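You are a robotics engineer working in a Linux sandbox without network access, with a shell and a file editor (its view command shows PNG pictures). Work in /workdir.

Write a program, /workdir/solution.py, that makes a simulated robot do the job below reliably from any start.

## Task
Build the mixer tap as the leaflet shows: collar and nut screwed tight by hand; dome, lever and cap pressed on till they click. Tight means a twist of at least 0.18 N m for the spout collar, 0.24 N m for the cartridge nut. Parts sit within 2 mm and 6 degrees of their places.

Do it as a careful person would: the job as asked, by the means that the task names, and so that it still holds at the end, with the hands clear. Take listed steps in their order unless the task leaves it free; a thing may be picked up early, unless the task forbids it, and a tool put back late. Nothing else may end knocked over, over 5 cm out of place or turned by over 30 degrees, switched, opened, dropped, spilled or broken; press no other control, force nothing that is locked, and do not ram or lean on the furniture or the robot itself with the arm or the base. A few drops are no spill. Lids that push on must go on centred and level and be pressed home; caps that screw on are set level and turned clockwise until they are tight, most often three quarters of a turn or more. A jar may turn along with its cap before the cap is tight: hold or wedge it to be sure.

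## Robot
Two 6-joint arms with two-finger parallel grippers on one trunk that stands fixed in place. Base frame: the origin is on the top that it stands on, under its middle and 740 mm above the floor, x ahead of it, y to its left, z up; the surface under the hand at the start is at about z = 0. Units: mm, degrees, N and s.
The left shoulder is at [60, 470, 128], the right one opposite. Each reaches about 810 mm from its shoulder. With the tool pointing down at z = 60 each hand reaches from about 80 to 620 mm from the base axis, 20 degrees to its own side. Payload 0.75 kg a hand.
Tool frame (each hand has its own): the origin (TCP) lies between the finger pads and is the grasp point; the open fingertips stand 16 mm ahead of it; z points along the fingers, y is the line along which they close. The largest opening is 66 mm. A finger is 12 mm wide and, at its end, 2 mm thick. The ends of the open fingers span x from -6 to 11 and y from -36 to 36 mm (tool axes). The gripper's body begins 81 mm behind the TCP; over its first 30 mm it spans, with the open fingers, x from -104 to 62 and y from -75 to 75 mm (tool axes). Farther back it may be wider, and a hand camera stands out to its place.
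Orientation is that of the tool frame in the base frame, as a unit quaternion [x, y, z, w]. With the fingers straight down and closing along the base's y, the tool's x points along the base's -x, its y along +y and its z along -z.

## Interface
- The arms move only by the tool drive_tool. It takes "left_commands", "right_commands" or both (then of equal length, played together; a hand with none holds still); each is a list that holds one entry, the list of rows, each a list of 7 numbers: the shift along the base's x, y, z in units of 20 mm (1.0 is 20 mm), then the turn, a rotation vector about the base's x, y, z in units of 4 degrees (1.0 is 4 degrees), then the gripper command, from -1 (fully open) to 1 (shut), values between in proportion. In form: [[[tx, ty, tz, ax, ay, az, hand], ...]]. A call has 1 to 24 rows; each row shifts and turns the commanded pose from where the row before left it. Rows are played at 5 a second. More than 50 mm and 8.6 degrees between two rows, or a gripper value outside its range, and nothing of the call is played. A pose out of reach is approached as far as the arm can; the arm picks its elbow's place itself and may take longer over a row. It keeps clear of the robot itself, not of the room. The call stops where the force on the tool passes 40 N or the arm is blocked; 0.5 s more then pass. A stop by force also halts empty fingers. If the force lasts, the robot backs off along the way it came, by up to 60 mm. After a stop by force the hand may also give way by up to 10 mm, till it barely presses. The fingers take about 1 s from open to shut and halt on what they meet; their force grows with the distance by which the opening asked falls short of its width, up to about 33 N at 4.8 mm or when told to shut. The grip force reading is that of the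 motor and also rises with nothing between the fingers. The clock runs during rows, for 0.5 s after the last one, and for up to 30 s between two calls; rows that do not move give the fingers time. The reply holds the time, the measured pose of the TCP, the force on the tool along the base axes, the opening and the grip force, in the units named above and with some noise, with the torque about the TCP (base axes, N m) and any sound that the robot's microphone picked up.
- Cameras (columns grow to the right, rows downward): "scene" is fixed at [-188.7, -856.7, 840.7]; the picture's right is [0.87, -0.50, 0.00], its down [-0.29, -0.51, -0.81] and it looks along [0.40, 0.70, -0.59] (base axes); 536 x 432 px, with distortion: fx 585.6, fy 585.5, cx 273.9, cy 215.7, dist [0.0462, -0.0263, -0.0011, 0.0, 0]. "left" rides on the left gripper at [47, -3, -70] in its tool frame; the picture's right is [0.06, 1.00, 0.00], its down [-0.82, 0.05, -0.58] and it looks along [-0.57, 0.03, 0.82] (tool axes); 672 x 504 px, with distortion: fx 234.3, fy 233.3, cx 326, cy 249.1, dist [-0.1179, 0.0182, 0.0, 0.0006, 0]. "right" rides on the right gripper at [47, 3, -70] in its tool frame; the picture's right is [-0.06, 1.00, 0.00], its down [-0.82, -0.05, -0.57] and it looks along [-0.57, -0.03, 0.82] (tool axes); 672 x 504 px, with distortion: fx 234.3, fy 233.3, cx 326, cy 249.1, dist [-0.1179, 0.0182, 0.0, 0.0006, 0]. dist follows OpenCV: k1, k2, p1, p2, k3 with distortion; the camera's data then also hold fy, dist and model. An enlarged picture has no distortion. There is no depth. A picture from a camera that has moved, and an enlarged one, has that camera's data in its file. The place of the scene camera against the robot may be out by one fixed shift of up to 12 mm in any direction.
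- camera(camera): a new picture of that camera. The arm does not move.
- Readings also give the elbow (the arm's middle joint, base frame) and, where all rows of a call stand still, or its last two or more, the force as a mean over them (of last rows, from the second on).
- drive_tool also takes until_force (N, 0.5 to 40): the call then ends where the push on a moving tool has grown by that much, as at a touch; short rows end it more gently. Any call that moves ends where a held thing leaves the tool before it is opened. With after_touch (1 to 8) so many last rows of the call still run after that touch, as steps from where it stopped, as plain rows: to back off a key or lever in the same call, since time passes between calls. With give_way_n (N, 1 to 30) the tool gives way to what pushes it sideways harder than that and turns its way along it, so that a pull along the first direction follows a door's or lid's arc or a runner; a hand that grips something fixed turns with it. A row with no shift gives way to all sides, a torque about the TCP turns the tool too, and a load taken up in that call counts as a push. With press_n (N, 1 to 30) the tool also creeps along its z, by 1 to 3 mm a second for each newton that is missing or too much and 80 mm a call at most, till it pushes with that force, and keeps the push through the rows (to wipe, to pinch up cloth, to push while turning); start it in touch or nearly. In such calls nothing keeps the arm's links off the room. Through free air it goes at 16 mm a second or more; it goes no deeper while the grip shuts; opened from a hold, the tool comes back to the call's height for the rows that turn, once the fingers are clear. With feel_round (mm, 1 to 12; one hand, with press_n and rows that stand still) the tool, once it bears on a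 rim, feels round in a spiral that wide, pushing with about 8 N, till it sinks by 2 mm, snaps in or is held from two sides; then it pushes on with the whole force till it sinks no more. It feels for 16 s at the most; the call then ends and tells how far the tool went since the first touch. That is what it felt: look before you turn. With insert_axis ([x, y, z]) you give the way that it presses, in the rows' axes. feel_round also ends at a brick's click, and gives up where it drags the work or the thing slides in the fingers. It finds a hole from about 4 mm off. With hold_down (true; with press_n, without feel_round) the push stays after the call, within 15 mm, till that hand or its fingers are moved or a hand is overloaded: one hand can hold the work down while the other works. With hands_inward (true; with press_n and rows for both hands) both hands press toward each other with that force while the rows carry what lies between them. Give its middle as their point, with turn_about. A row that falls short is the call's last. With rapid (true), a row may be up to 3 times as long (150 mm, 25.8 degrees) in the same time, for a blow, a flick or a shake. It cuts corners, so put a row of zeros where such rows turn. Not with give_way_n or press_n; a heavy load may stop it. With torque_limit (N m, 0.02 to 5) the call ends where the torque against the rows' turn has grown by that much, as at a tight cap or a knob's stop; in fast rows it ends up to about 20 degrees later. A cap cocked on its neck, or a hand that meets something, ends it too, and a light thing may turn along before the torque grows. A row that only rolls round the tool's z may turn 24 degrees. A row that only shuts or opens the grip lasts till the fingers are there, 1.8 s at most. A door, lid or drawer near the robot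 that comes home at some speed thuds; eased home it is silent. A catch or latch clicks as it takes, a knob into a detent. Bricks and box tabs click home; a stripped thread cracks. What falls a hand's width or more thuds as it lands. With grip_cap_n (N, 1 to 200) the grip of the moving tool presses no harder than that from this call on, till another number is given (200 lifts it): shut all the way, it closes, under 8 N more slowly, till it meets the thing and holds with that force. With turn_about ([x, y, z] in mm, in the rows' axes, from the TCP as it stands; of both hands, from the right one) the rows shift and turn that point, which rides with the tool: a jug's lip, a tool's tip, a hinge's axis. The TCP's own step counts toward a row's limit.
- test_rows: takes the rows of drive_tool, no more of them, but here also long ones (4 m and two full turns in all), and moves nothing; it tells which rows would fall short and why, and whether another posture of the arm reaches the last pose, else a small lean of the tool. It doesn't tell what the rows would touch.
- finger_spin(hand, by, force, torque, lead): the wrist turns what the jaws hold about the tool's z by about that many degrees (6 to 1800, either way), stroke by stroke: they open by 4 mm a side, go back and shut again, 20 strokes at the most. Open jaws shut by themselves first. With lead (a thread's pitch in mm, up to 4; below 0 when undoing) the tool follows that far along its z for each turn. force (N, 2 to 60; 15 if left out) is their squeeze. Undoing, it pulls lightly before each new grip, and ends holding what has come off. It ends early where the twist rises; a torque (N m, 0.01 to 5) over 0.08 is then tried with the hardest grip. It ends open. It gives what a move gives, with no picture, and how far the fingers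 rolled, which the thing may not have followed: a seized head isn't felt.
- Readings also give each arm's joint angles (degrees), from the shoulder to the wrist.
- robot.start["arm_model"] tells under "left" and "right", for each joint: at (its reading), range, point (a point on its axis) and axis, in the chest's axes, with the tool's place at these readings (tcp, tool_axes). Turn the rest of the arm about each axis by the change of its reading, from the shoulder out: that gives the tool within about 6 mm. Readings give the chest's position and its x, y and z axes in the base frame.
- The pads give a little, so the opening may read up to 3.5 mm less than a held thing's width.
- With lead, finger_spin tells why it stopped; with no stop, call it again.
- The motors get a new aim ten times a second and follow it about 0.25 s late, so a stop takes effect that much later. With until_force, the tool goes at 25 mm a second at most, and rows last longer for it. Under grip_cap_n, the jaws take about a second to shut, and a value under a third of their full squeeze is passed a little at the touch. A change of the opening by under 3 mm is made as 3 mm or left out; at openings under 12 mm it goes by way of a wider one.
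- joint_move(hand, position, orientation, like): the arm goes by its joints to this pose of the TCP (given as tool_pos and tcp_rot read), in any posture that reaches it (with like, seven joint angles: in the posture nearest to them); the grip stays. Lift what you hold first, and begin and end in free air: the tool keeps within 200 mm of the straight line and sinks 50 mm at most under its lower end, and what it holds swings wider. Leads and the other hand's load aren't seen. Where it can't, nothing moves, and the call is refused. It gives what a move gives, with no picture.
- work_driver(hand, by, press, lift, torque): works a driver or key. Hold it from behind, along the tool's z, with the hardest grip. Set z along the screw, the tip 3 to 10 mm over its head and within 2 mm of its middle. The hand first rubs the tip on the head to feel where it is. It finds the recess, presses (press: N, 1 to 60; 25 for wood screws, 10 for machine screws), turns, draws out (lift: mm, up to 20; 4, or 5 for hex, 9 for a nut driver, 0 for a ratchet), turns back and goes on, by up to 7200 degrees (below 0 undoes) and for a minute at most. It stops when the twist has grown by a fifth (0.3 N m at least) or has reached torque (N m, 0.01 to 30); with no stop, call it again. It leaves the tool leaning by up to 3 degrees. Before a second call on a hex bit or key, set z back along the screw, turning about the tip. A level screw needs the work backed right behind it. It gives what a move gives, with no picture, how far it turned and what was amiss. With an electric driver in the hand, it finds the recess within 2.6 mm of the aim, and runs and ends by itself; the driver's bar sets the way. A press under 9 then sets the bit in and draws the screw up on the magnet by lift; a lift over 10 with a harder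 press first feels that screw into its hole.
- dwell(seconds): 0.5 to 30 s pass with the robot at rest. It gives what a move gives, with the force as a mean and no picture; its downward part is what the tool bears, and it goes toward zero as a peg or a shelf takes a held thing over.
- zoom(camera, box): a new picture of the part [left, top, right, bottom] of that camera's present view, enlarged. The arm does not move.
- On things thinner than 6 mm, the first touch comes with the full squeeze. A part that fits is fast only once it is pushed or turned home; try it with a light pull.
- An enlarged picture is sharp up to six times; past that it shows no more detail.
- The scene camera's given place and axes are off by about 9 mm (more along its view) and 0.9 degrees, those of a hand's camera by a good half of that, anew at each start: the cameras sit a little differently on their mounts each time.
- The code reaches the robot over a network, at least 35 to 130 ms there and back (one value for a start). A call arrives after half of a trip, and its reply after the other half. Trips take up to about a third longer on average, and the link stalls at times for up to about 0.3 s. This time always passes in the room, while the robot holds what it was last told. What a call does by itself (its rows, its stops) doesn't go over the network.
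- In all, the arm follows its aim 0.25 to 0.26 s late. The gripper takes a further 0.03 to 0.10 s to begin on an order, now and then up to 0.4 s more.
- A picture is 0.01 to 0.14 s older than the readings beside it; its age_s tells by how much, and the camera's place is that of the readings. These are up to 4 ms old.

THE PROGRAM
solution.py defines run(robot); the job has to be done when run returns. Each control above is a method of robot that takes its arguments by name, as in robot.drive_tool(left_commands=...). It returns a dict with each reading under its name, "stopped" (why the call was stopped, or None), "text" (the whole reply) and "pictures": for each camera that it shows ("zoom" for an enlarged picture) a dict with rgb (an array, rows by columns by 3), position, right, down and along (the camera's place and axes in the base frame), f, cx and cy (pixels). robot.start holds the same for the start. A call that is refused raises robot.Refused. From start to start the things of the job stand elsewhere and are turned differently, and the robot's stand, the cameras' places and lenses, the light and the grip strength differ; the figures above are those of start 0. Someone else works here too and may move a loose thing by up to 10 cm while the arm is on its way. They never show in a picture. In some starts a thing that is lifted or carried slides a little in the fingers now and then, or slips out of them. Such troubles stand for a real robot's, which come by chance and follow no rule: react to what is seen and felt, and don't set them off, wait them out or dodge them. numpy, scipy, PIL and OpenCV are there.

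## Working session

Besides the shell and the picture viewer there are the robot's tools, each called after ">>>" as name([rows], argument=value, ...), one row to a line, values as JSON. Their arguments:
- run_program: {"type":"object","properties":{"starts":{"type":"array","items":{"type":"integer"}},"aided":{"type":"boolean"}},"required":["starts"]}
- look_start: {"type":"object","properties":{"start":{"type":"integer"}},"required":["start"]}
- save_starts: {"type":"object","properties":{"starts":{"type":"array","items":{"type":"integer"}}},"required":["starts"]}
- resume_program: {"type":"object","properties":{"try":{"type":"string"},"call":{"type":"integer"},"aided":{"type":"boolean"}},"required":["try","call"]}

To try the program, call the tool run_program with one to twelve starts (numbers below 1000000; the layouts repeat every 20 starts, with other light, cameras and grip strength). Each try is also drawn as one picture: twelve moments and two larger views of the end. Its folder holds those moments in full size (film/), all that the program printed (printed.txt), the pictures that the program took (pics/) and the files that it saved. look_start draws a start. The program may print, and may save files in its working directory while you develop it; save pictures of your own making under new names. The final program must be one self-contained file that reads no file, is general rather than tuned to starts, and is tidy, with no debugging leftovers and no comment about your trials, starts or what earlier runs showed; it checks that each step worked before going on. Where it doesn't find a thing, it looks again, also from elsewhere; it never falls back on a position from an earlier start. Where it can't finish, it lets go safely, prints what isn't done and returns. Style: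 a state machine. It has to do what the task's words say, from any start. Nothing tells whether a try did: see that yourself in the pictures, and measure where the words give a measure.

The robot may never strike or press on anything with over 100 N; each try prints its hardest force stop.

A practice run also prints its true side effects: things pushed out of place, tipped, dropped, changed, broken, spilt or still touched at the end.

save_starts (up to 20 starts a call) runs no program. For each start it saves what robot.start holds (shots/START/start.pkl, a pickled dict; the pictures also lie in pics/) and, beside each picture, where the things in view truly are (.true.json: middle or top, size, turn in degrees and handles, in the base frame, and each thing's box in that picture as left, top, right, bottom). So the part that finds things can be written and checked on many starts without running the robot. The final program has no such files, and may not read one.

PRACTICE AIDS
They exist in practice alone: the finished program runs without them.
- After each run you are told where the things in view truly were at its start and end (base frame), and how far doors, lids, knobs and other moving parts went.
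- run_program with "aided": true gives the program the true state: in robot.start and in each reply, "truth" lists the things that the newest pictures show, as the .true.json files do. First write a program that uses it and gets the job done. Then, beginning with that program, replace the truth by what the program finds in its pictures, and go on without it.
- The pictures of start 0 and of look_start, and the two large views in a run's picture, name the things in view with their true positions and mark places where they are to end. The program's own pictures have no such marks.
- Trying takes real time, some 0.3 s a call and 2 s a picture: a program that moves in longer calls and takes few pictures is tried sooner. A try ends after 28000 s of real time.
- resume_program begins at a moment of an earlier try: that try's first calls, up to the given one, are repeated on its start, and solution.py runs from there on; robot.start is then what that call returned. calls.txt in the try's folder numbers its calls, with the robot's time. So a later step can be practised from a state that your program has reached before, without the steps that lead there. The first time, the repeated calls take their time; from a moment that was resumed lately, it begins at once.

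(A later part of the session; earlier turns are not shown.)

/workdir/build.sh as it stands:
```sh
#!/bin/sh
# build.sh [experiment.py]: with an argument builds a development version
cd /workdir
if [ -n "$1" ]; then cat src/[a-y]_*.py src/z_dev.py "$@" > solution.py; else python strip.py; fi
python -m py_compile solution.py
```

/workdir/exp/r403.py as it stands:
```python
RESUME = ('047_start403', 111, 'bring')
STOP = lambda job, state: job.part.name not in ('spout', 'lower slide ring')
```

```bash
cd /workdir && cut -c1-220 runs/048_start415/log.txt | head -70; ./build.sh exp/r403.py
```

```text
STATE scan spout left call 112 t 239.2 real 181
    runners cartridge [(0.54, [137.0, -169.0, 56.0], 13), (0.27, [139.0, -171.0, 57.0], 25), (0.17, [137.0, -169.0, 55.0], 38)]
    runners nut [(0.61, [35.0, -187.0, 23.0], 0), (0.16, [224.0, -386.0, 11.0], 0), (0.14, [226.0, -413.0, 11.0], 0)]
    runners cap [(0.92, [-41.0, -250.0, 27.0], 0), (0.43, [-35.0, -163.0, 18.0], 13), (0.36, [-52.0, 166.0, 27.0], 0)]
    runners upper slide ring [(0.94, [10.0, 271.0, 27.0], 0), (0.85, [-146.0, 149.0, 17.0], 0), (0.49, [146.0, -19.0, 15.0], 0)]
    runners dome [(0.82, [139.0, -25.0, 22.0], 0), (0.46, [-146.0, 160.0, 32.0], 25), (0.44, [-140.0, 148.0, 27.0], 13)]
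    runners collar [(0.9, [-145.0, 151.0, 19.0], 0), (0.37, [-29.0, -160.0, 19.0], 0), (0.26, [125.0, -266.0, 24.0], 13)]
    runners lever [(0.74, [78.0, -260.0, 33.0], 0), (0.14, [162.0, -172.0, 16.0], 13), (0.05, [-4.0, 169.0, 37.0], 25)]
    runners spout [(0.02, [-20.0, 180.0, 72.0], 50), (-0.02, [116.0, -71.0, 50.0], 13), (-0.02, [228.0, 177.0, -6.0], 50)]
STATE choose spout left call 135 t 282.8 real 235
STATE examine spout left call 135 t 282.8 real 235
STATE locate spout left call 135 t 282.8 real 235
    runners spout [(0.15, [32.0, 171.0, 73.0], 25), (0.09, [49.0, 173.0, 79.0], 13), (-0.01, [140.0, 117.0, 24.0], 125)]
    sides [121. 174.  72.] 16 [(0.24, 826), (0.28, 673), (0.24, 705)]
    sides [124. 180.  76.] 17 [(0.25, 835), (0.34, 668), (0.23, 699)]
    sides [121. 162.  81.] 128 [(0.19, 649), (0.32, 706), (0.28, 682)]
    sides [121. 175.  82.] 47 [(0.23, 796), (0.32, 710), (0.28, 832)]
    sides [113. 159.  81.] 62 [(0.27, 658), (0.3, 675), (0.28, 524)]
    sides [122. 165.  81.] 52 [(0.24, 689), (0.31, 471), (0.38, 446)]
    sides [119. 165.  77.] 115 [(0.27, 659), (0.25, 694), (0.22, 664)]
    sides [122. 165.  80.] 127 [(0.19, 647), (0.25, 592), (0.28, 684)]
   located 0.29 [-18.19  -5.21  21.53   7.82  54.54  18.28] [(np.float64(0.15), array([105., 150.,  79.])), (np.float64(0.09), array([124., 179.,  75.]))]
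SETBACK spout locate it is not here 
STATE recover spout left call 146 t 320.6 real 285
STATE examine spout left call 148 t 346.6 real 298
STATE locate spout left call 148 t 346.6 real 298
    runners spout [(0.4, [38.0, 167.0, 66.0], 38), (0.17, [65.0, 179.0, 35.0], 137), (0.09, [37.0, 163.0, 58.0], 150)]
    sides [117. 171.  84.] 3 [(0.17, 871), (0.24, 695), (0.26, 681)]
    sides [109. 169.  97.] 37 [(0.51, 776), (0.55, 703), (0.57, 696)]
    sides [109. 169.  97.] 143 [(0.36, 750), (0.51, 644), (0.52, 605)]
    sides [103. 163.  93.] 155 [(0.24, 676), (0.33, 546), (0.36, 556)]
    sides [111. 166. 101.] 126 [(0.19, 686), (0.31, 744), (0.37, 743)]
    sides [120. 177.  96.] 58 [(0.29, 613), (0.31, 755), (0.32, 652)]
    sides [102. 172.  93.] 17 [(0.25, 780), (0.4, 671), (0.33, 646)]
    sides [104. 165.  95.] 72 [(0.28, 523), (0.28, 654), (0.28, 700)]
    sides [109. 169.  97.] 143 [(0.36, 744), (0.51, 644), (0.51, 609)]
   located 0.54 [  2.21   0.44  16.87   3.24 -36.66   0.03] [(np.float64(0.4), array([108., 168.,  97.])), (np.float64(0.17), array([108., 168.,  97.]))]
   part [122.48 171.17  78.87] tilt 36.8 yaw -1.2 truth d [ 0.5 -1.2 -1.4] tilt 37 yaw 1.0 open 66.0
STATE grasp spout left call 158 t 363.8 real 341
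   plan left yaw -109 lean 39 pad [-0.  -0.  42.5]
   refit spout 0.54 565 [ 0.49  0.01 -0.84 -0.05  0.03 -0.13]
        miss [ 4.54 -1.07 -6.87] side 0.47 [-2.52  1.67 -0.69]
        miss [ 1.62 -0.55 -3.86] side -0.18 [-2.8  -0.24 -0.19]
        miss [ 0.57 -0.26 -1.79] side -0.19 [-2.5  -0.23  0.61]
        miss [-0.62 -0.21  0.55] side -0.42 [-0.61  1.19  0.6 ]
   at part [-0.56 -0.21  0.58 -0.21  0.42  0.29] [-0.6  1.2  0.6]
   refit spout 0.61 342 [ 0.49 -0.35 -0.5   0.26 -0.19  0.  ]
   part [123.61 173.58 132.05] tilt 36.7 yaw -2.3 truth d [ 0.4 -0.3  0.1] tilt 37 yaw 1.0 open 51.2
STATE bring spout left call 171 t 412.9 real 384
   setting 1.0 6
   tap moved [ 0.08 -0.07] 0.01 tilt [ 0.   -0.03] dz 0.18
   refit spout 0.59 360 [ 1.2   1.13 -0.07  1.76 -0.76 -0.36]
   part [  3.     3.15 167.09] tilt 2.7 yaw 5.2 truth d [-0.1 -0.5  0.6] tilt 3 yaw 6.0 open 51.2
STATE insert spout left call 176 t 422.0 real 397
        miss [ 0.82  0.57 -3.35] side 1.0 [ 4.45 -4.24 -0.51]
        miss [ 0.26 -0.14  0.  ] side 0.14 [ 4.16 -5.45 -1.81]
   hover [ -0.58   0.64 165.5 ] [ 4.1 -5.5 -1.8]
        sink [ -0.3    0.68 161.63] 0.4 [ 4.1 -5.  -1.1]
        sink [ -0.11   0.16 159.03] 0.8 [ 3.8 -5.3 -2. ]
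        sink [ -0.2    0.27 156.44] 1.2 [ 3.7 -6.2 -1.4]
   refit spout 0.64 319 [ 0.07  0.3  -0.06  0.32  0.13 -0.15]
   part [ -0.13   0.56 156.39] tilt 1.1 yaw 5.5 truth d [-0.4 -0.7  0.3] tilt 1 yaw 6.0 open 51.2
        sink [ -0.24  -0.31 190.23] 0 [ 5.3 -5.9 -1.6]
        sink [ -0.41  -0.15 183.75] 1.5 [ 5.2 -6.6 -0.7]
        sink [ -0.33   0.04 176.41] 2.2 [ 4.  -4.6 -1.8]
        sink [ -0.48   0.49 169.69] 3.5 [ 3.  -4.8 -1. ]
        sink [ -0.23   0.43 163.21] 5.0 [ 4.3 -6.  -0.4]
        sink [ -0.18   0.46 157.28] 7.1 [ 4.6 -6.6 -1.3]
        sink [ -0.09   0.61 151.46] 9.2 [ 3.4 -5.  -0.7]
        sink [ -0.31   0.68 146.62] 11.6 [ 3.6 -6.1 -0.5]
```

>>> resume_program(try="047_start403", call=111, aided=true)

```text
start 403: the program ran to its end; ended at 390 s after 73 calls; force stops 0; side effects: none; picture: runs/049_start403/film.png
truly, at the start (base frame, mm): slide ring middle [470.0, 205.0, 27.0], turned 180.0 degrees; tap spout middle [416.0, 105.0, 52.0], turned -90.0 degrees; slide ring middle [380.0, 205.0, 27.0], turned 180.0 degrees; tap cartridge middle [516.0, -16.0, 54.0], turned 54.0 degrees; spout collar middle [260.0, 177.0, 19.0], turned -70.0 degrees; cartridge nut middle [420.0, -225.0, 23.0], turned -90.0 degrees; dome cover middle [535.0, -211.0, 21.0], turned 164.0 degrees; tap lever middle [447.0, -325.0, 32.0], turned -90.0 degrees; lever cap middle [330.0, -315.0, 26.0], turned -90.0 degrees; tap body middle [370.0, -65.0, 87.0], turned -90.0 degrees; tap parts board middle [370.0, -65.0, 31.0], turned -90.0 degrees; mixer tap leaflet middle [680.0, -92.0, 133.0], turned -91.0 degrees
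truly, at the end (base frame, mm): slide ring middle [369.0, -65.0, 93.0], turned 105.0 degrees; tap spout middle [296.0, -71.0, 136.0], turned -85.0 degrees; slide ring middle [380.0, 205.0, 27.0], turned -180.0 degrees; tap cartridge middle [516.0, -16.0, 54.0], turned 54.0 degrees; spout collar middle [260.0, 177.0, 19.0], turned -70.0 degrees; cartridge nut middle [420.0, -225.0, 23.0], turned -90.0 degrees; dome cover middle [535.0, -211.0, 21.0], turned 164.0 degrees; tap lever middle [447.0, -325.0, 32.0], turned -90.0 degrees; lever cap middle [330.0, -315.0, 26.0], turned -90.0 degrees; tap body middle [369.0, -65.0, 87.0], turned -90.0 degrees; tap parts board middle [370.0, -65.0, 31.0], turned -90.0 degrees; mixer tap leaflet middle [680.0, -92.0, 133.0], turned -91.0 degrees
```

```bash
cd /workdir && grep -v "sink\|miss\|sides" runs/049_start403/log.txt | cut -c1-200 | head -60
cp -r src src_049
```

```text
STATE bring spout left call 111 t 238.9 real 209
   setting inf 6
STATE lay_down spout left call 111 t 238.9 real 209
   place [ 40.   160.    20.21] [-0.3   0.    0.95] [0.95 0.   0.3 ]
   refit spout 0.55 380 [ 5.17  0.99  1.69  1.46 -8.46  0.16]
   part [ 44.7  163.51  44.1 ] tilt 25.8 yaw 0.1 truth d [-0.3  0.8  0.2] tilt 25 yaw 1.0 open 50.9
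STATE examine spout left call 118 t 261.9 real 253
STATE locate spout left call 118 t 261.9 real 253
    runners spout [(0.75, [-41.0, 156.0, 30.0], 25), (0.38, [-33.0, 143.0, 5.0], 162), (0.26, [-47.0, 160.0, 40.0], 38)]
   located 0.53 [-0.9   0.51  1.09 -0.57 -0.6  -0.12] [(np.float64(0.75), array([ 33., 161.,  45.])), (np.float64(0.38), array([ 30., 160.,  42.]))]
   part [ 37.2  160.99  21.  ] tilt 17.6 yaw -0.1 truth d [ 0.6 -0.4 -0.5] tilt 18 yaw 0.0 open 65.7
STATE grasp spout left call 129 t 284.1 real 300
   plan right yaw 94 lean 33 pad [ 0.  -0.  42.5]
   refit spout 0.56 649 [ 0.78 -0.17 -0.97  0.45  0.3   0.35]
   at part [-0.74  0.74  0.68 -0.16  0.07  0.11] [0.9 2.  1.5]
   refit spout 0.56 410 [ 0.73  1.6  -0.26 -3.4  -0.18 -0.05]
   part [ 39.63 160.94  69.03] tilt 17.5 yaw 1.8 truth d [-0.   0.4  0.6] tilt 18 yaw 0.0 open 51.7
STATE bring spout right call 149 t 343.7 real 353
   setting 0.7 6
   tap moved [ 0.27 -0.22] 0.0 tilt [0.07 0.03] dz 0.06
   refit spout 0.58 404 [-0.16 -0.42 -0.19 -0.27  0.02  0.09]
   part [  3.98   0.23 168.85] tilt 1.1 yaw 6.2 truth d [0.2 0.8 0.3] tilt 1 yaw 6.0 open 51.7
STATE insert spout right call 154 t 352.7 real 368
   hover [ -0.83  -0.63 166.13] [ 3.1  2.3 -1.5]
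   refit spout 0.62 381 [ 0.16  0.16  0.13  0.01 -0.02  0.02]
   part [  0.58  -0.2  156.46] tilt 0.8 yaw 6.4 truth d [ 0.1  0.4 -0.2] tilt 1 yaw 6.0 open 51.7
   down [ 0.63  0.63 95.18] 1.2 [-0.7 -0.7  4.6]
STATE inspect spout right call 179 t 385.2 real 424
   tap moved [ 0.17 -0.22] -0.01 tilt [0.09 0.04] dz 0.04
   on tap spout 0.56 600 [ 0.68 -0.34 -0.    0.38 -1.15 -1.07]
   part [ 0.68 -0.34 96.  ] tilt 1.2 yaw 4.9 truth d [ 0.5  0.9 -0.2] tilt 1 yaw 5.0 open 65.7
STATE choose spout right call 184 t 389.6 real 431
STATE examine upper slide ring right call 184 t 389.6 real 431
real 431 cpu 49
```

```bash
cd /workdir && ./build.sh && wc solution.py && sed -n 1,470p solution.py
```

```text
undefined set()
unused set() set()
unused attributes set()
2556 lines; longest 128 ; over 130: 0
  2555  16012 124945 solution.py
"""Builds the mixer tap with two soft arms, by sight.

All places are in the tap's frame: the origin is on the table under the column's axis, z is up,
the red and blue dots lie toward -x and the red one toward +y. Units are mm and degrees.
"""
from contextlib import contextmanager
from functools import cached_property

import cv2
import numpy as np
from numpy.lib.stride_tricks import sliding_window_view
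from scipy.ndimage import gaussian_filter1d, maximum_filter1d
from scipy.stats import theilslopes

X, Y, Z = np.eye(3)
SIX_WAYS = np.array([X, Y, Z, -X, -Y, -Z])


class Setback(Exception):
    """A step did not work out; the state machine decides how to go on."""


class Stopped(Setback):
    """A move was cut short by a force or a torque."""


# ---------------------------------------------------------------- poses

def unit(v):
    v = np.asarray(v, float)
    return v / (np.linalg.norm(v, axis=-1, keepdims=True) + 1e-12)


def size(v):
    return float(np.linalg.norm(v))


def wrap(angle):
    return (angle + 180.0) % 360.0 - 180.0


def heading(v):
    return float(np.degrees(np.arctan2(v[1], v[0])))


def along(angle):
    return np.array([np.cos(np.radians(angle)), np.sin(np.radians(angle)), 0.0])


def between(a, b):
    return float(np.degrees(np.arccos(np.clip(unit(a) @ unit(b), -1, 1))))


def tilt(T):
    return between(T[:3, 2], Z)


def rot(vector):
    return cv2.Rodrigues(np.radians(np.asarray(vector, float)))[0]


def rotvec(R):
    skew = np.array([R[2, 1] - R[1, 2], R[0, 2] - R[2, 0], R[1, 0] - R[0, 1]]) / 2
    if np.trace(R) < -0.99:
        return np.degrees(cv2.Rodrigues(np.ascontiguousarray(R))[0].ravel())
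    return unit(skew) * np.degrees(np.arctan2(size(skew), (np.trace(R) - 1) / 2))


def squared_up(M):
    u, _, vt = np.linalg.svd(M)
    return u @ vt


def quaternion_matrix(quaternion):
    v, w = np.array(quaternion[:3], float), quaternion[3]
    return rot(unit(v) * 2 * np.degrees(np.arctan2(size(v), w)))


def pose(place=(0, 0, 0), R=np.eye(3)):
    T = np.eye(4)
    T[:3, :3], T[:3, 3] = R, place
    return T


def inverse(T):
    return pose(-T[:3, :3].T @ T[:3, 3], T[:3, :3].T)


def carry(T, points):
    return np.asarray(points, float) @ T[:3, :3].T + T[:3, 3]


def gap(goal, now):
    """The shift and the turn that take one pose to another."""
    return np.r_[goal[:3, 3] - now[:3, 3], rotvec(goal[:3, :3] @ now[:3, :3].T)]


def moved(T, step):
    return pose(T[:3, 3] + step[:3], rot(step[3:]) @ T[:3, :3])


def shifted(T, shift):
    return pose(T[:3, 3] + shift, T[:3, :3])


def raised(T, height):
    return shifted(T, height * Z)


def turned(T, vector, about):
    R = rot(vector)
    return pose(about + R @ (T[:3, 3] - about), R @ T[:3, :3])


def hand_axes(yaw, lean):
    """Tool axes with level jaws, the fingers leaning from straight down toward the heading yaw."""
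    return rot(yaw * Z) @ rot(-lean * Y) @ np.diag([-1.0, 1.0, -1.0])


def solve(A, b, prior):
    """Least squares, with each unknown drawn toward zero by its prior weight."""
    return np.linalg.solve(A.T @ A + np.diag(np.square(prior) * np.ones(A.shape[1])), A.T @ b)


def linearised(function, x):
    """A function's values at x, and their slopes."""
    now = function(x)
    return now, np.stack([(function(x + 1e-3 * e) - now) * 1e3 for e in np.eye(len(x))], 1)


def descend(misses, prior, softness):
    """Finds the unknowns that make the misses small; misses beyond the softness count for less."""
    x = np.zeros(len(prior))
    for soft in softness:
        now, slopes = linearised(misses, x)
        weight = 1 / np.sqrt(1 + (now / soft) ** 2)
        x = solve(slopes * weight[:, None], (slopes @ x - now) * weight, prior)
    return x


# ---------------------------------------------------------------- pictures

class View:
    """One picture, with its camera's lens and best known pose."""

    def __init__(self, picture, T):
        self.rgb = np.ascontiguousarray(picture["rgb"])
        self.f = np.array([picture["f"], picture.get("fy", picture["f"])])
        self.c = np.array([picture["cx"], picture["cy"]]) - 0.5
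        self.dist = np.array(picture.get("dist", np.zeros(5)), float)
        self.T = T
        self.free = np.ones(self.rgb.shape[:2], np.uint8)
        self.arm, self.q, self.screens = None, None, []

    @cached_property
    def grey(self):
        return cv2.cvtColor(self.rgb, cv2.COLOR_RGB2GRAY).astype(np.float32)

    @cached_property
    def tones(self):
        return np.log(self.rgb.astype(np.float32) + 30)

    @property
    def eye(self):
        return self.T[:3, 3]

    def _bend(self, x, y):
        k1, k2, p1, p2, k3 = self.dist
        r2 = x * x + y * y
        return (1 + r2 * (k1 + r2 * (k2 + r2 * k3)),
                2 * p1 * x * y + p2 * (r2 + 2 * x * x), p1 * (r2 + 2 * y * y) + 2 * p2 * x * y)

    def pixels(self, points, T=None):
        T = self.T if T is None else T
        P = (np.asarray(points, float) - T[:3, 3]) @ T[:3, :3]
        depth = np.maximum(P[..., 2], 0.2 * np.hypot(P[..., 0], P[..., 1]) + 1e-6)
        x, y = P[..., 0] / depth, P[..., 1] / depth
        gain, dx, dy = self._bend(x, y)
        return np.stack([x * gain + dx, y * gain + dy], -1) * self.f + self.c

    def rays(self, pixels):
        seen = (np.asarray(pixels, float) - self.c) / self.f
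        x, y = seen[..., 0], seen[..., 1]
        for _ in range(25):
            gain, dx, dy = self._bend(x, y)
            x, y = (seen[..., 0] - dx) / gain, (seen[..., 1] - dy) / gain
        return unit(np.stack([x, y, np.ones_like(x)], -1) @ self.T[:3, :3].T)

    def read(self, image, pixels, how=cv2.INTER_LINEAR):
        uv = np.asarray(pixels, np.float32)
        grid = uv if uv.ndim == 3 else uv.reshape(1, -1, 2)
        out = cv2.remap(image, np.ascontiguousarray(grid), None, how)
        return out.reshape(uv.shape[:-1] + image.shape[2:])

    def shows(self, pixels):
        """Whether these pixels lie in the picture and clear of the fingers."""
        return self.read(self.free, pixels, cv2.INTER_NEAREST) > 0


def level_grid(x0, x1, y0, y1, height, step):
    x, y = np.meshgrid(np.arange(x0, x1 + 1e-6, step), np.arange(y0, y1 + 1e-6, step), indexing="ij")
    return np.stack([x, y, np.full_like(x, height)], -1)


def blur(image, sigma):
    return cv2.GaussianBlur(np.asarray(image, np.float32), (0, 0), sigma)


def summit(score):
    """Where a score map peaks, to a fraction of a cell; None if that is on its border."""
    i, j = np.unravel_index(score.argmax(), score.shape)
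    if not (0 < i < score.shape[0] - 1 and 0 < j < score.shape[1] - 1):
        return None
    row, column = score[i - 1:i + 2, j], score[i, j - 1:j + 2]
    return np.array([i, j]) + [(s[0] - s[2]) / (2 * (s[0] - 2 * s[1] + s[2]) - 1e-9) for s in (row, column)]


# ---------------------------------------------------------------- the granite slab as a landmark

SLAB_TOP = 50.0
SLAB_HALF = np.array([75.0, 85.0])
DOTS = np.array([[-45.0, 50.0, SLAB_TOP], [-45.0, -50.0, SLAB_TOP]])
DOT_RADIUS = 8.0


def dot_colours(rgb):
    """How red and how blue each pixel is."""
    r, g, b = np.moveaxis(rgb.astype(np.float32), -1, 0)
    total = r + g + b + 30
    return np.maximum(r - 2 * g + b, 0) / total, np.maximum(b - r, 0) / total


def find_dots(view, around, reach):
    """The pixels of the red and the blue dot, searched for round a place; None if not both show."""
    grid = level_grid(around[0] - reach, around[0] + reach, around[1] - reach, around[1] + reach, SLAB_TOP, 1.0)
    pixels = view.pixels(grid)
    colours = dot_colours(view.read(view.rgb, pixels))
    grey = view.read(view.grey, pixels)
    speckle = blur(np.abs(grey - blur(grey, 3)) / (blur(grey, 3) + 20), 10)
    found = []
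    for colour in colours:
        score = blur(colour, 4) - blur(colour, 12)
        peaks = np.argwhere((score == cv2.dilate(score, np.ones((15, 15)))) & (score > 0.04))
        found.append([(score[tuple(p)], p) for p in peaks])
    pairs = [(a * b * speckle[tuple((p + q) // 2)], p, q) for a, p in found[0] for b, q in found[1]
             if abs(size(p - q) - 100) < 16 and speckle[tuple((p + q) // 2)] > 0.04]
    if not pairs:
        return None
    middles = []
    for which, cell in enumerate(max(pairs, key=lambda pair: pair[0])[1:]):
        middle = grid[tuple(cell)]
        for _ in range(2):
            patch = middle + level_grid(-13, 13, -13, 13, 0, 0.25)
            pixels = view.pixels(patch)
            if not view.shows(pixels[20:-20, 20:-20]).all():
                return None
            r, g, b = np.moveaxis(view.read(view.rgb.astype(np.float32), pixels), -1, 0)
            colour, radius = b - r if which else r - g, np.linalg.norm(patch - middle, axis=-1)
            inner, outer = np.median(colour[radius < 5]), np.median(colour[radius > 11])
            weight = np.clip(((colour - outer) / (inner - outer + 1e-6) - 0.3) / 0.4, 0, 1) * (radius < 12)
            if not 0.6 < weight.sum() / 16 / (np.pi * DOT_RADIUS ** 2) < 1.5:
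                return None
            middle = (patch * weight[..., None]).sum((0, 1)) / weight.sum()
        middles.append(middle)
    return view.pixels(middles)


def fit_camera(view, points, pixels, prior):
    """Moves the view's camera till the points fall on their pixels; gives the misses in pixels."""
    step = descend(lambda x: (view.pixels(points, moved(view.T, x)) - pixels).ravel(),
                   np.repeat(prior, 3), (np.inf, 2.0, 1.0, 0.5, 0.3))
    view.T = moved(view.T, step)
    return np.linalg.norm(pixels - view.pixels(points), axis=1)


class Slab:
    """A map of the slab's speckles, learned at the start, that tells where a camera truly is."""

    CELL = 0.75

    def __init__(self):
        self.grid = level_grid(-SLAB_HALF[0], SLAB_HALF[0], -SLAB_HALF[1], SLAB_HALF[1], SLAB_TOP, self.CELL)
        self.image = self.known = None

    @staticmethod
    def _speckles(view, grid):
        grey = view.read(view.grey, view.pixels(grid), cv2.INTER_CUBIC)
        grey = grey - blur(grey, 6)
        return grey / np.sqrt(blur(grey * grey, 6) + 9)

    def _open_to(self, view):
        """The cells that neither the fingers nor the column hide."""
        seen = view.shows(view.pixels(self.grid))
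        for height in np.arange(SLAB_TOP, min(166, view.eye[2]), 6):
            share = (height - SLAB_TOP) / (view.eye[2] - SLAB_TOP)
            crossing = self.grid + share * (view.eye - self.grid)
            seen &= np.hypot(crossing[..., 0], crossing[..., 1]) > 32 - 6 * (height > 95)
        return seen

    def draw(self, views):
        images = np.array([self._speckles(view, self.grid) for view in views])
        weights = np.array([self._open_to(view) * (view.eye[2] - SLAB_TOP) ** 2
                            / np.linalg.norm(self.grid - view.eye, axis=-1) ** 4 for view in views])
        self.known = weights.sum(0) > 0
        self.image = ((images * weights).sum(0) / (weights.sum(0) + 1e-15)).astype(np.float32)

    def _match(self, view, reach, step, least):
        """Points of the map and the pixels where the view shows them."""
        half, margin = 12, (reach + 0.01) * self.CELL
        grid = level_grid(-SLAB_HALF[0] - margin, SLAB_HALF[0] + margin,
                          -SLAB_HALF[1] - margin, SLAB_HALF[1] + margin, SLAB_TOP, self.CELL)
        image = self._speckles(view, grid)
        points, seen = [], []
        for i in range(half + 3, self.image.shape[0] - half - 3, step):
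            for j in range(half + 3, self.image.shape[1] - half - 3, step):
                rows, columns = slice(i - half, i + half + 1), slice(j - half, j + half + 1)
                if not self.known[rows, columns].all():
                    continue
                window = image[i - half:i + half + 1 + 2 * reach, j - half:j + half + 1 + 2 * reach]
                score = cv2.matchTemplate(window, self.image[rows, columns], cv2.TM_CCOEFF_NORMED)
                peak = summit(score) if score.max() > least else None
                if peak is not None:
                    points.append(self.grid[i, j])
                    seen.append(grid[i, j] + np.r_[peak, 0] * self.CELL)
        return np.reshape(points, (-1, 3)), np.reshape(seen, (-1, 3))

    def locate(self, view, reach=12):
        """Corrects the view's pose; gives the matched points and pixels, or None if too few show."""
        guess = view.T
        points, seen = self._match(view, reach, 16, 0.55)
        if len(points) >= 8:
            _, agree = cv2.estimateAffine2D(points[:, :2].copy(), seen[:, :2].copy(), ransacReprojThreshold=2.0)
            agree = np.zeros(len(points), bool) if agree is None else agree.ravel() > 0
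            points, seen = points[agree], seen[agree]
        for _ in range(2):
            if len(points) >= 8:
                fit_camera(view, points, view.pixels(seen), (0.02, 0.06))
                points, seen = self._match(view, 3, 12, 0.65)
        if len(points) >= 25:
            pixels = view.pixels(seen)
            good = fit_camera(view, points, pixels, (0.005, 0.015)) < 0.5
            if good.sum() >= 25 and np.linalg.svd(points[good] - points[good].mean(0))[1][1] > 100:
                return points[good], pixels[good]
        view.T = guess
        return None

    def learn(self, views):
        """Makes the map from views whose poses are rough, and finds their true poses with it."""
        dots = {view: find_dots(view, DOTS.mean(0), 150) for view in views}
        dots = {view: pixels for view, pixels in dots.items() if pixels is not None}
        rough = {view: view.T for view in dots}
        for first in sorted(dots, key=lambda view: -self._open_to(view).mean() * unit(view.eye - SLAB_TOP * Z)[2]):
            for view, pixels in dots.items():
                view.T = rough[view]
                fit_camera(view, DOTS, pixels, (0.02, 0.15))
            for allowed in (8.0, 1.0):
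                self.draw([first])
                matches = {view: self.locate(view, 24) for view in dots}
                matches = {view: match for view, match in matches.items()
                           if match is not None and np.abs(view.pixels(DOTS) - dots[view]).max() < allowed}
                if len(matches) < max(4, len(dots) / 2) or first not in matches:
                    break
                self._adjust(first, matches, dots)
            else:
                self.draw(list(matches))
                return True
        return False

    @staticmethod
    def _adjust(first, matches, dots):
        """Fits all cameras at once; the map's points stay on the rays of the first one."""
        views = list(matches)
        rays = {view: (matches[view][0] - first.eye) @ first.T[:3, :3] for view in views}

        def misses(view, x):
            T, anchor = moved(view.T, x[:6]), moved(first.T, x[6:])
            ray = rays[view] @ anchor[:3, :3].T
            points = anchor[:3, 3] + ray * ((SLAB_TOP - anchor[2, 3]) / ray[:, 2:])
            return np.r_[view.pixels(points, T) - matches[view][1], view.pixels(DOTS, T) - dots[view]].ravel()

        for soft in (np.inf, np.inf, 1.0, 0.4, 0.2, 0.2):
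            blocks, values = [], []
            for k, view in enumerate(views):
                now, slopes = linearised(lambda x: misses(view, x), np.zeros(12))
                weight = 1 / np.sqrt(1 + (now / soft) ** 2)
                block = np.zeros((len(now), len(views), 6))
                block[:, k] += slopes[:, :6]
                block[:, views.index(first)] += slopes[:, 6:]
                blocks.append(block.reshape(len(now), -1) * weight[:, None])
                values.append(-now * weight)
            for view, step in zip(views, solve(np.vstack(blocks), np.concatenate(values), 0.003).reshape(-1, 6)):
                view.T = moved(view.T, step)


# ---------------------------------------------------------------- kinematics

JOINTS = [0, 1, 3, 4, 5, 6]
REACH = 586.0


def camera_pose(picture):
    return pose(picture["position"], squared_up(np.c_[picture["right"], picture["down"], picture["along"]]))


class Chain:
    """An arm's kinematics, as its motors read them."""

    def __init__(self, start, hand):
        model, chest = start["arm_model"][hand], np.array(start["chest position"])
        self.zero = np.array(model["at"])[JOINTS]
        self.limits = np.array(model["range"])[JOINTS]
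        self.points = np.array(model["point"])[JOINTS] + chest
        self.axes = unit(np.array(model["axis"])[JOINTS])
        self.home = pose(model["tcp"] + chest, squared_up(np.transpose(model["tool_axes"])))

    def frames(self, q):
        """The tool's pose, and a point on each joint's axis with that axis."""
        R, t = np.eye(3), np.zeros(3)
        points, axes = np.empty((6, 3)), np.empty((6, 3))
        for k, vector in enumerate(self.axes * (q - self.zero)[:, None]):
            points[k], axes[k] = R @ self.points[k] + t, R @ self.axes[k]
            R = R @ rot(vector)
            t = points[k] - R @ self.points[k]
        return pose(t, R) @ self.home, points, axes

    def tool(self, q):
        return self.frames(q)[0]

    def slopes(self, q, point=np.zeros(3)):
        """The tool's pose, and how a degree of each joint shifts a point of the tool and turns it."""
        T, points, axes = self.frames(q)
        return T, np.vstack([np.radians(np.cross(axes, carry(T, point) - points)).T, axes.T])

    def joints(self, goal, near):
        """The joint angles for a pose, found from nearby ones; None if there are none."""
        q = np.array(near, float)
        for _ in range(30):
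            T, slopes = self.slopes(q)
            miss = gap(goal, T)
            if size(miss) < 1e-3:
                return q
            step = solve(slopes, miss, 0.01)
            q += step * min(1.0, 25 / np.abs(step).max())
        return None

    def stretch(self, T):
        """How far the wrist is from the shoulder."""
        return size(T[:3, 3] - size(self.home[:3, 3] - self.points[4]) * T[:3, 2] - self.points[1])

    def weight(self, q):
        """The torque that the arm's own weight puts on each joint."""
        T, points, axes = self.frames(q)
        middles = (points[1] + points[2]) / 2, (points[2] + points[4]) / 2, T[:3, 3] - 120 * T[:3, 2]
        return sum((np.cross(middle - points, -newtons * Z) * axes).sum(1) * (np.arange(6) < carried) / 1000
                   for middle, newtons, carried in zip(middles, (5.0, 5.0, 5.0), (2, 3, 6)))


# ---------------------------------------------------------------- keeping clear of things

OPEN = 66.0
BOARD_TOP = 12.0
BOARD_HALF = np.array([160.0, 400.0])
COLUMN_TOP = 163.0


class Solid:
    """A box or a cylinder along its own z."""

    def __init__(self, T, half, is_round):
        self.T, self.half, self.is_round = T, np.array(half, float), is_round
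```

```bash
cd /workdir && cp solution.py final_050.py
```

```text
(no output)
```

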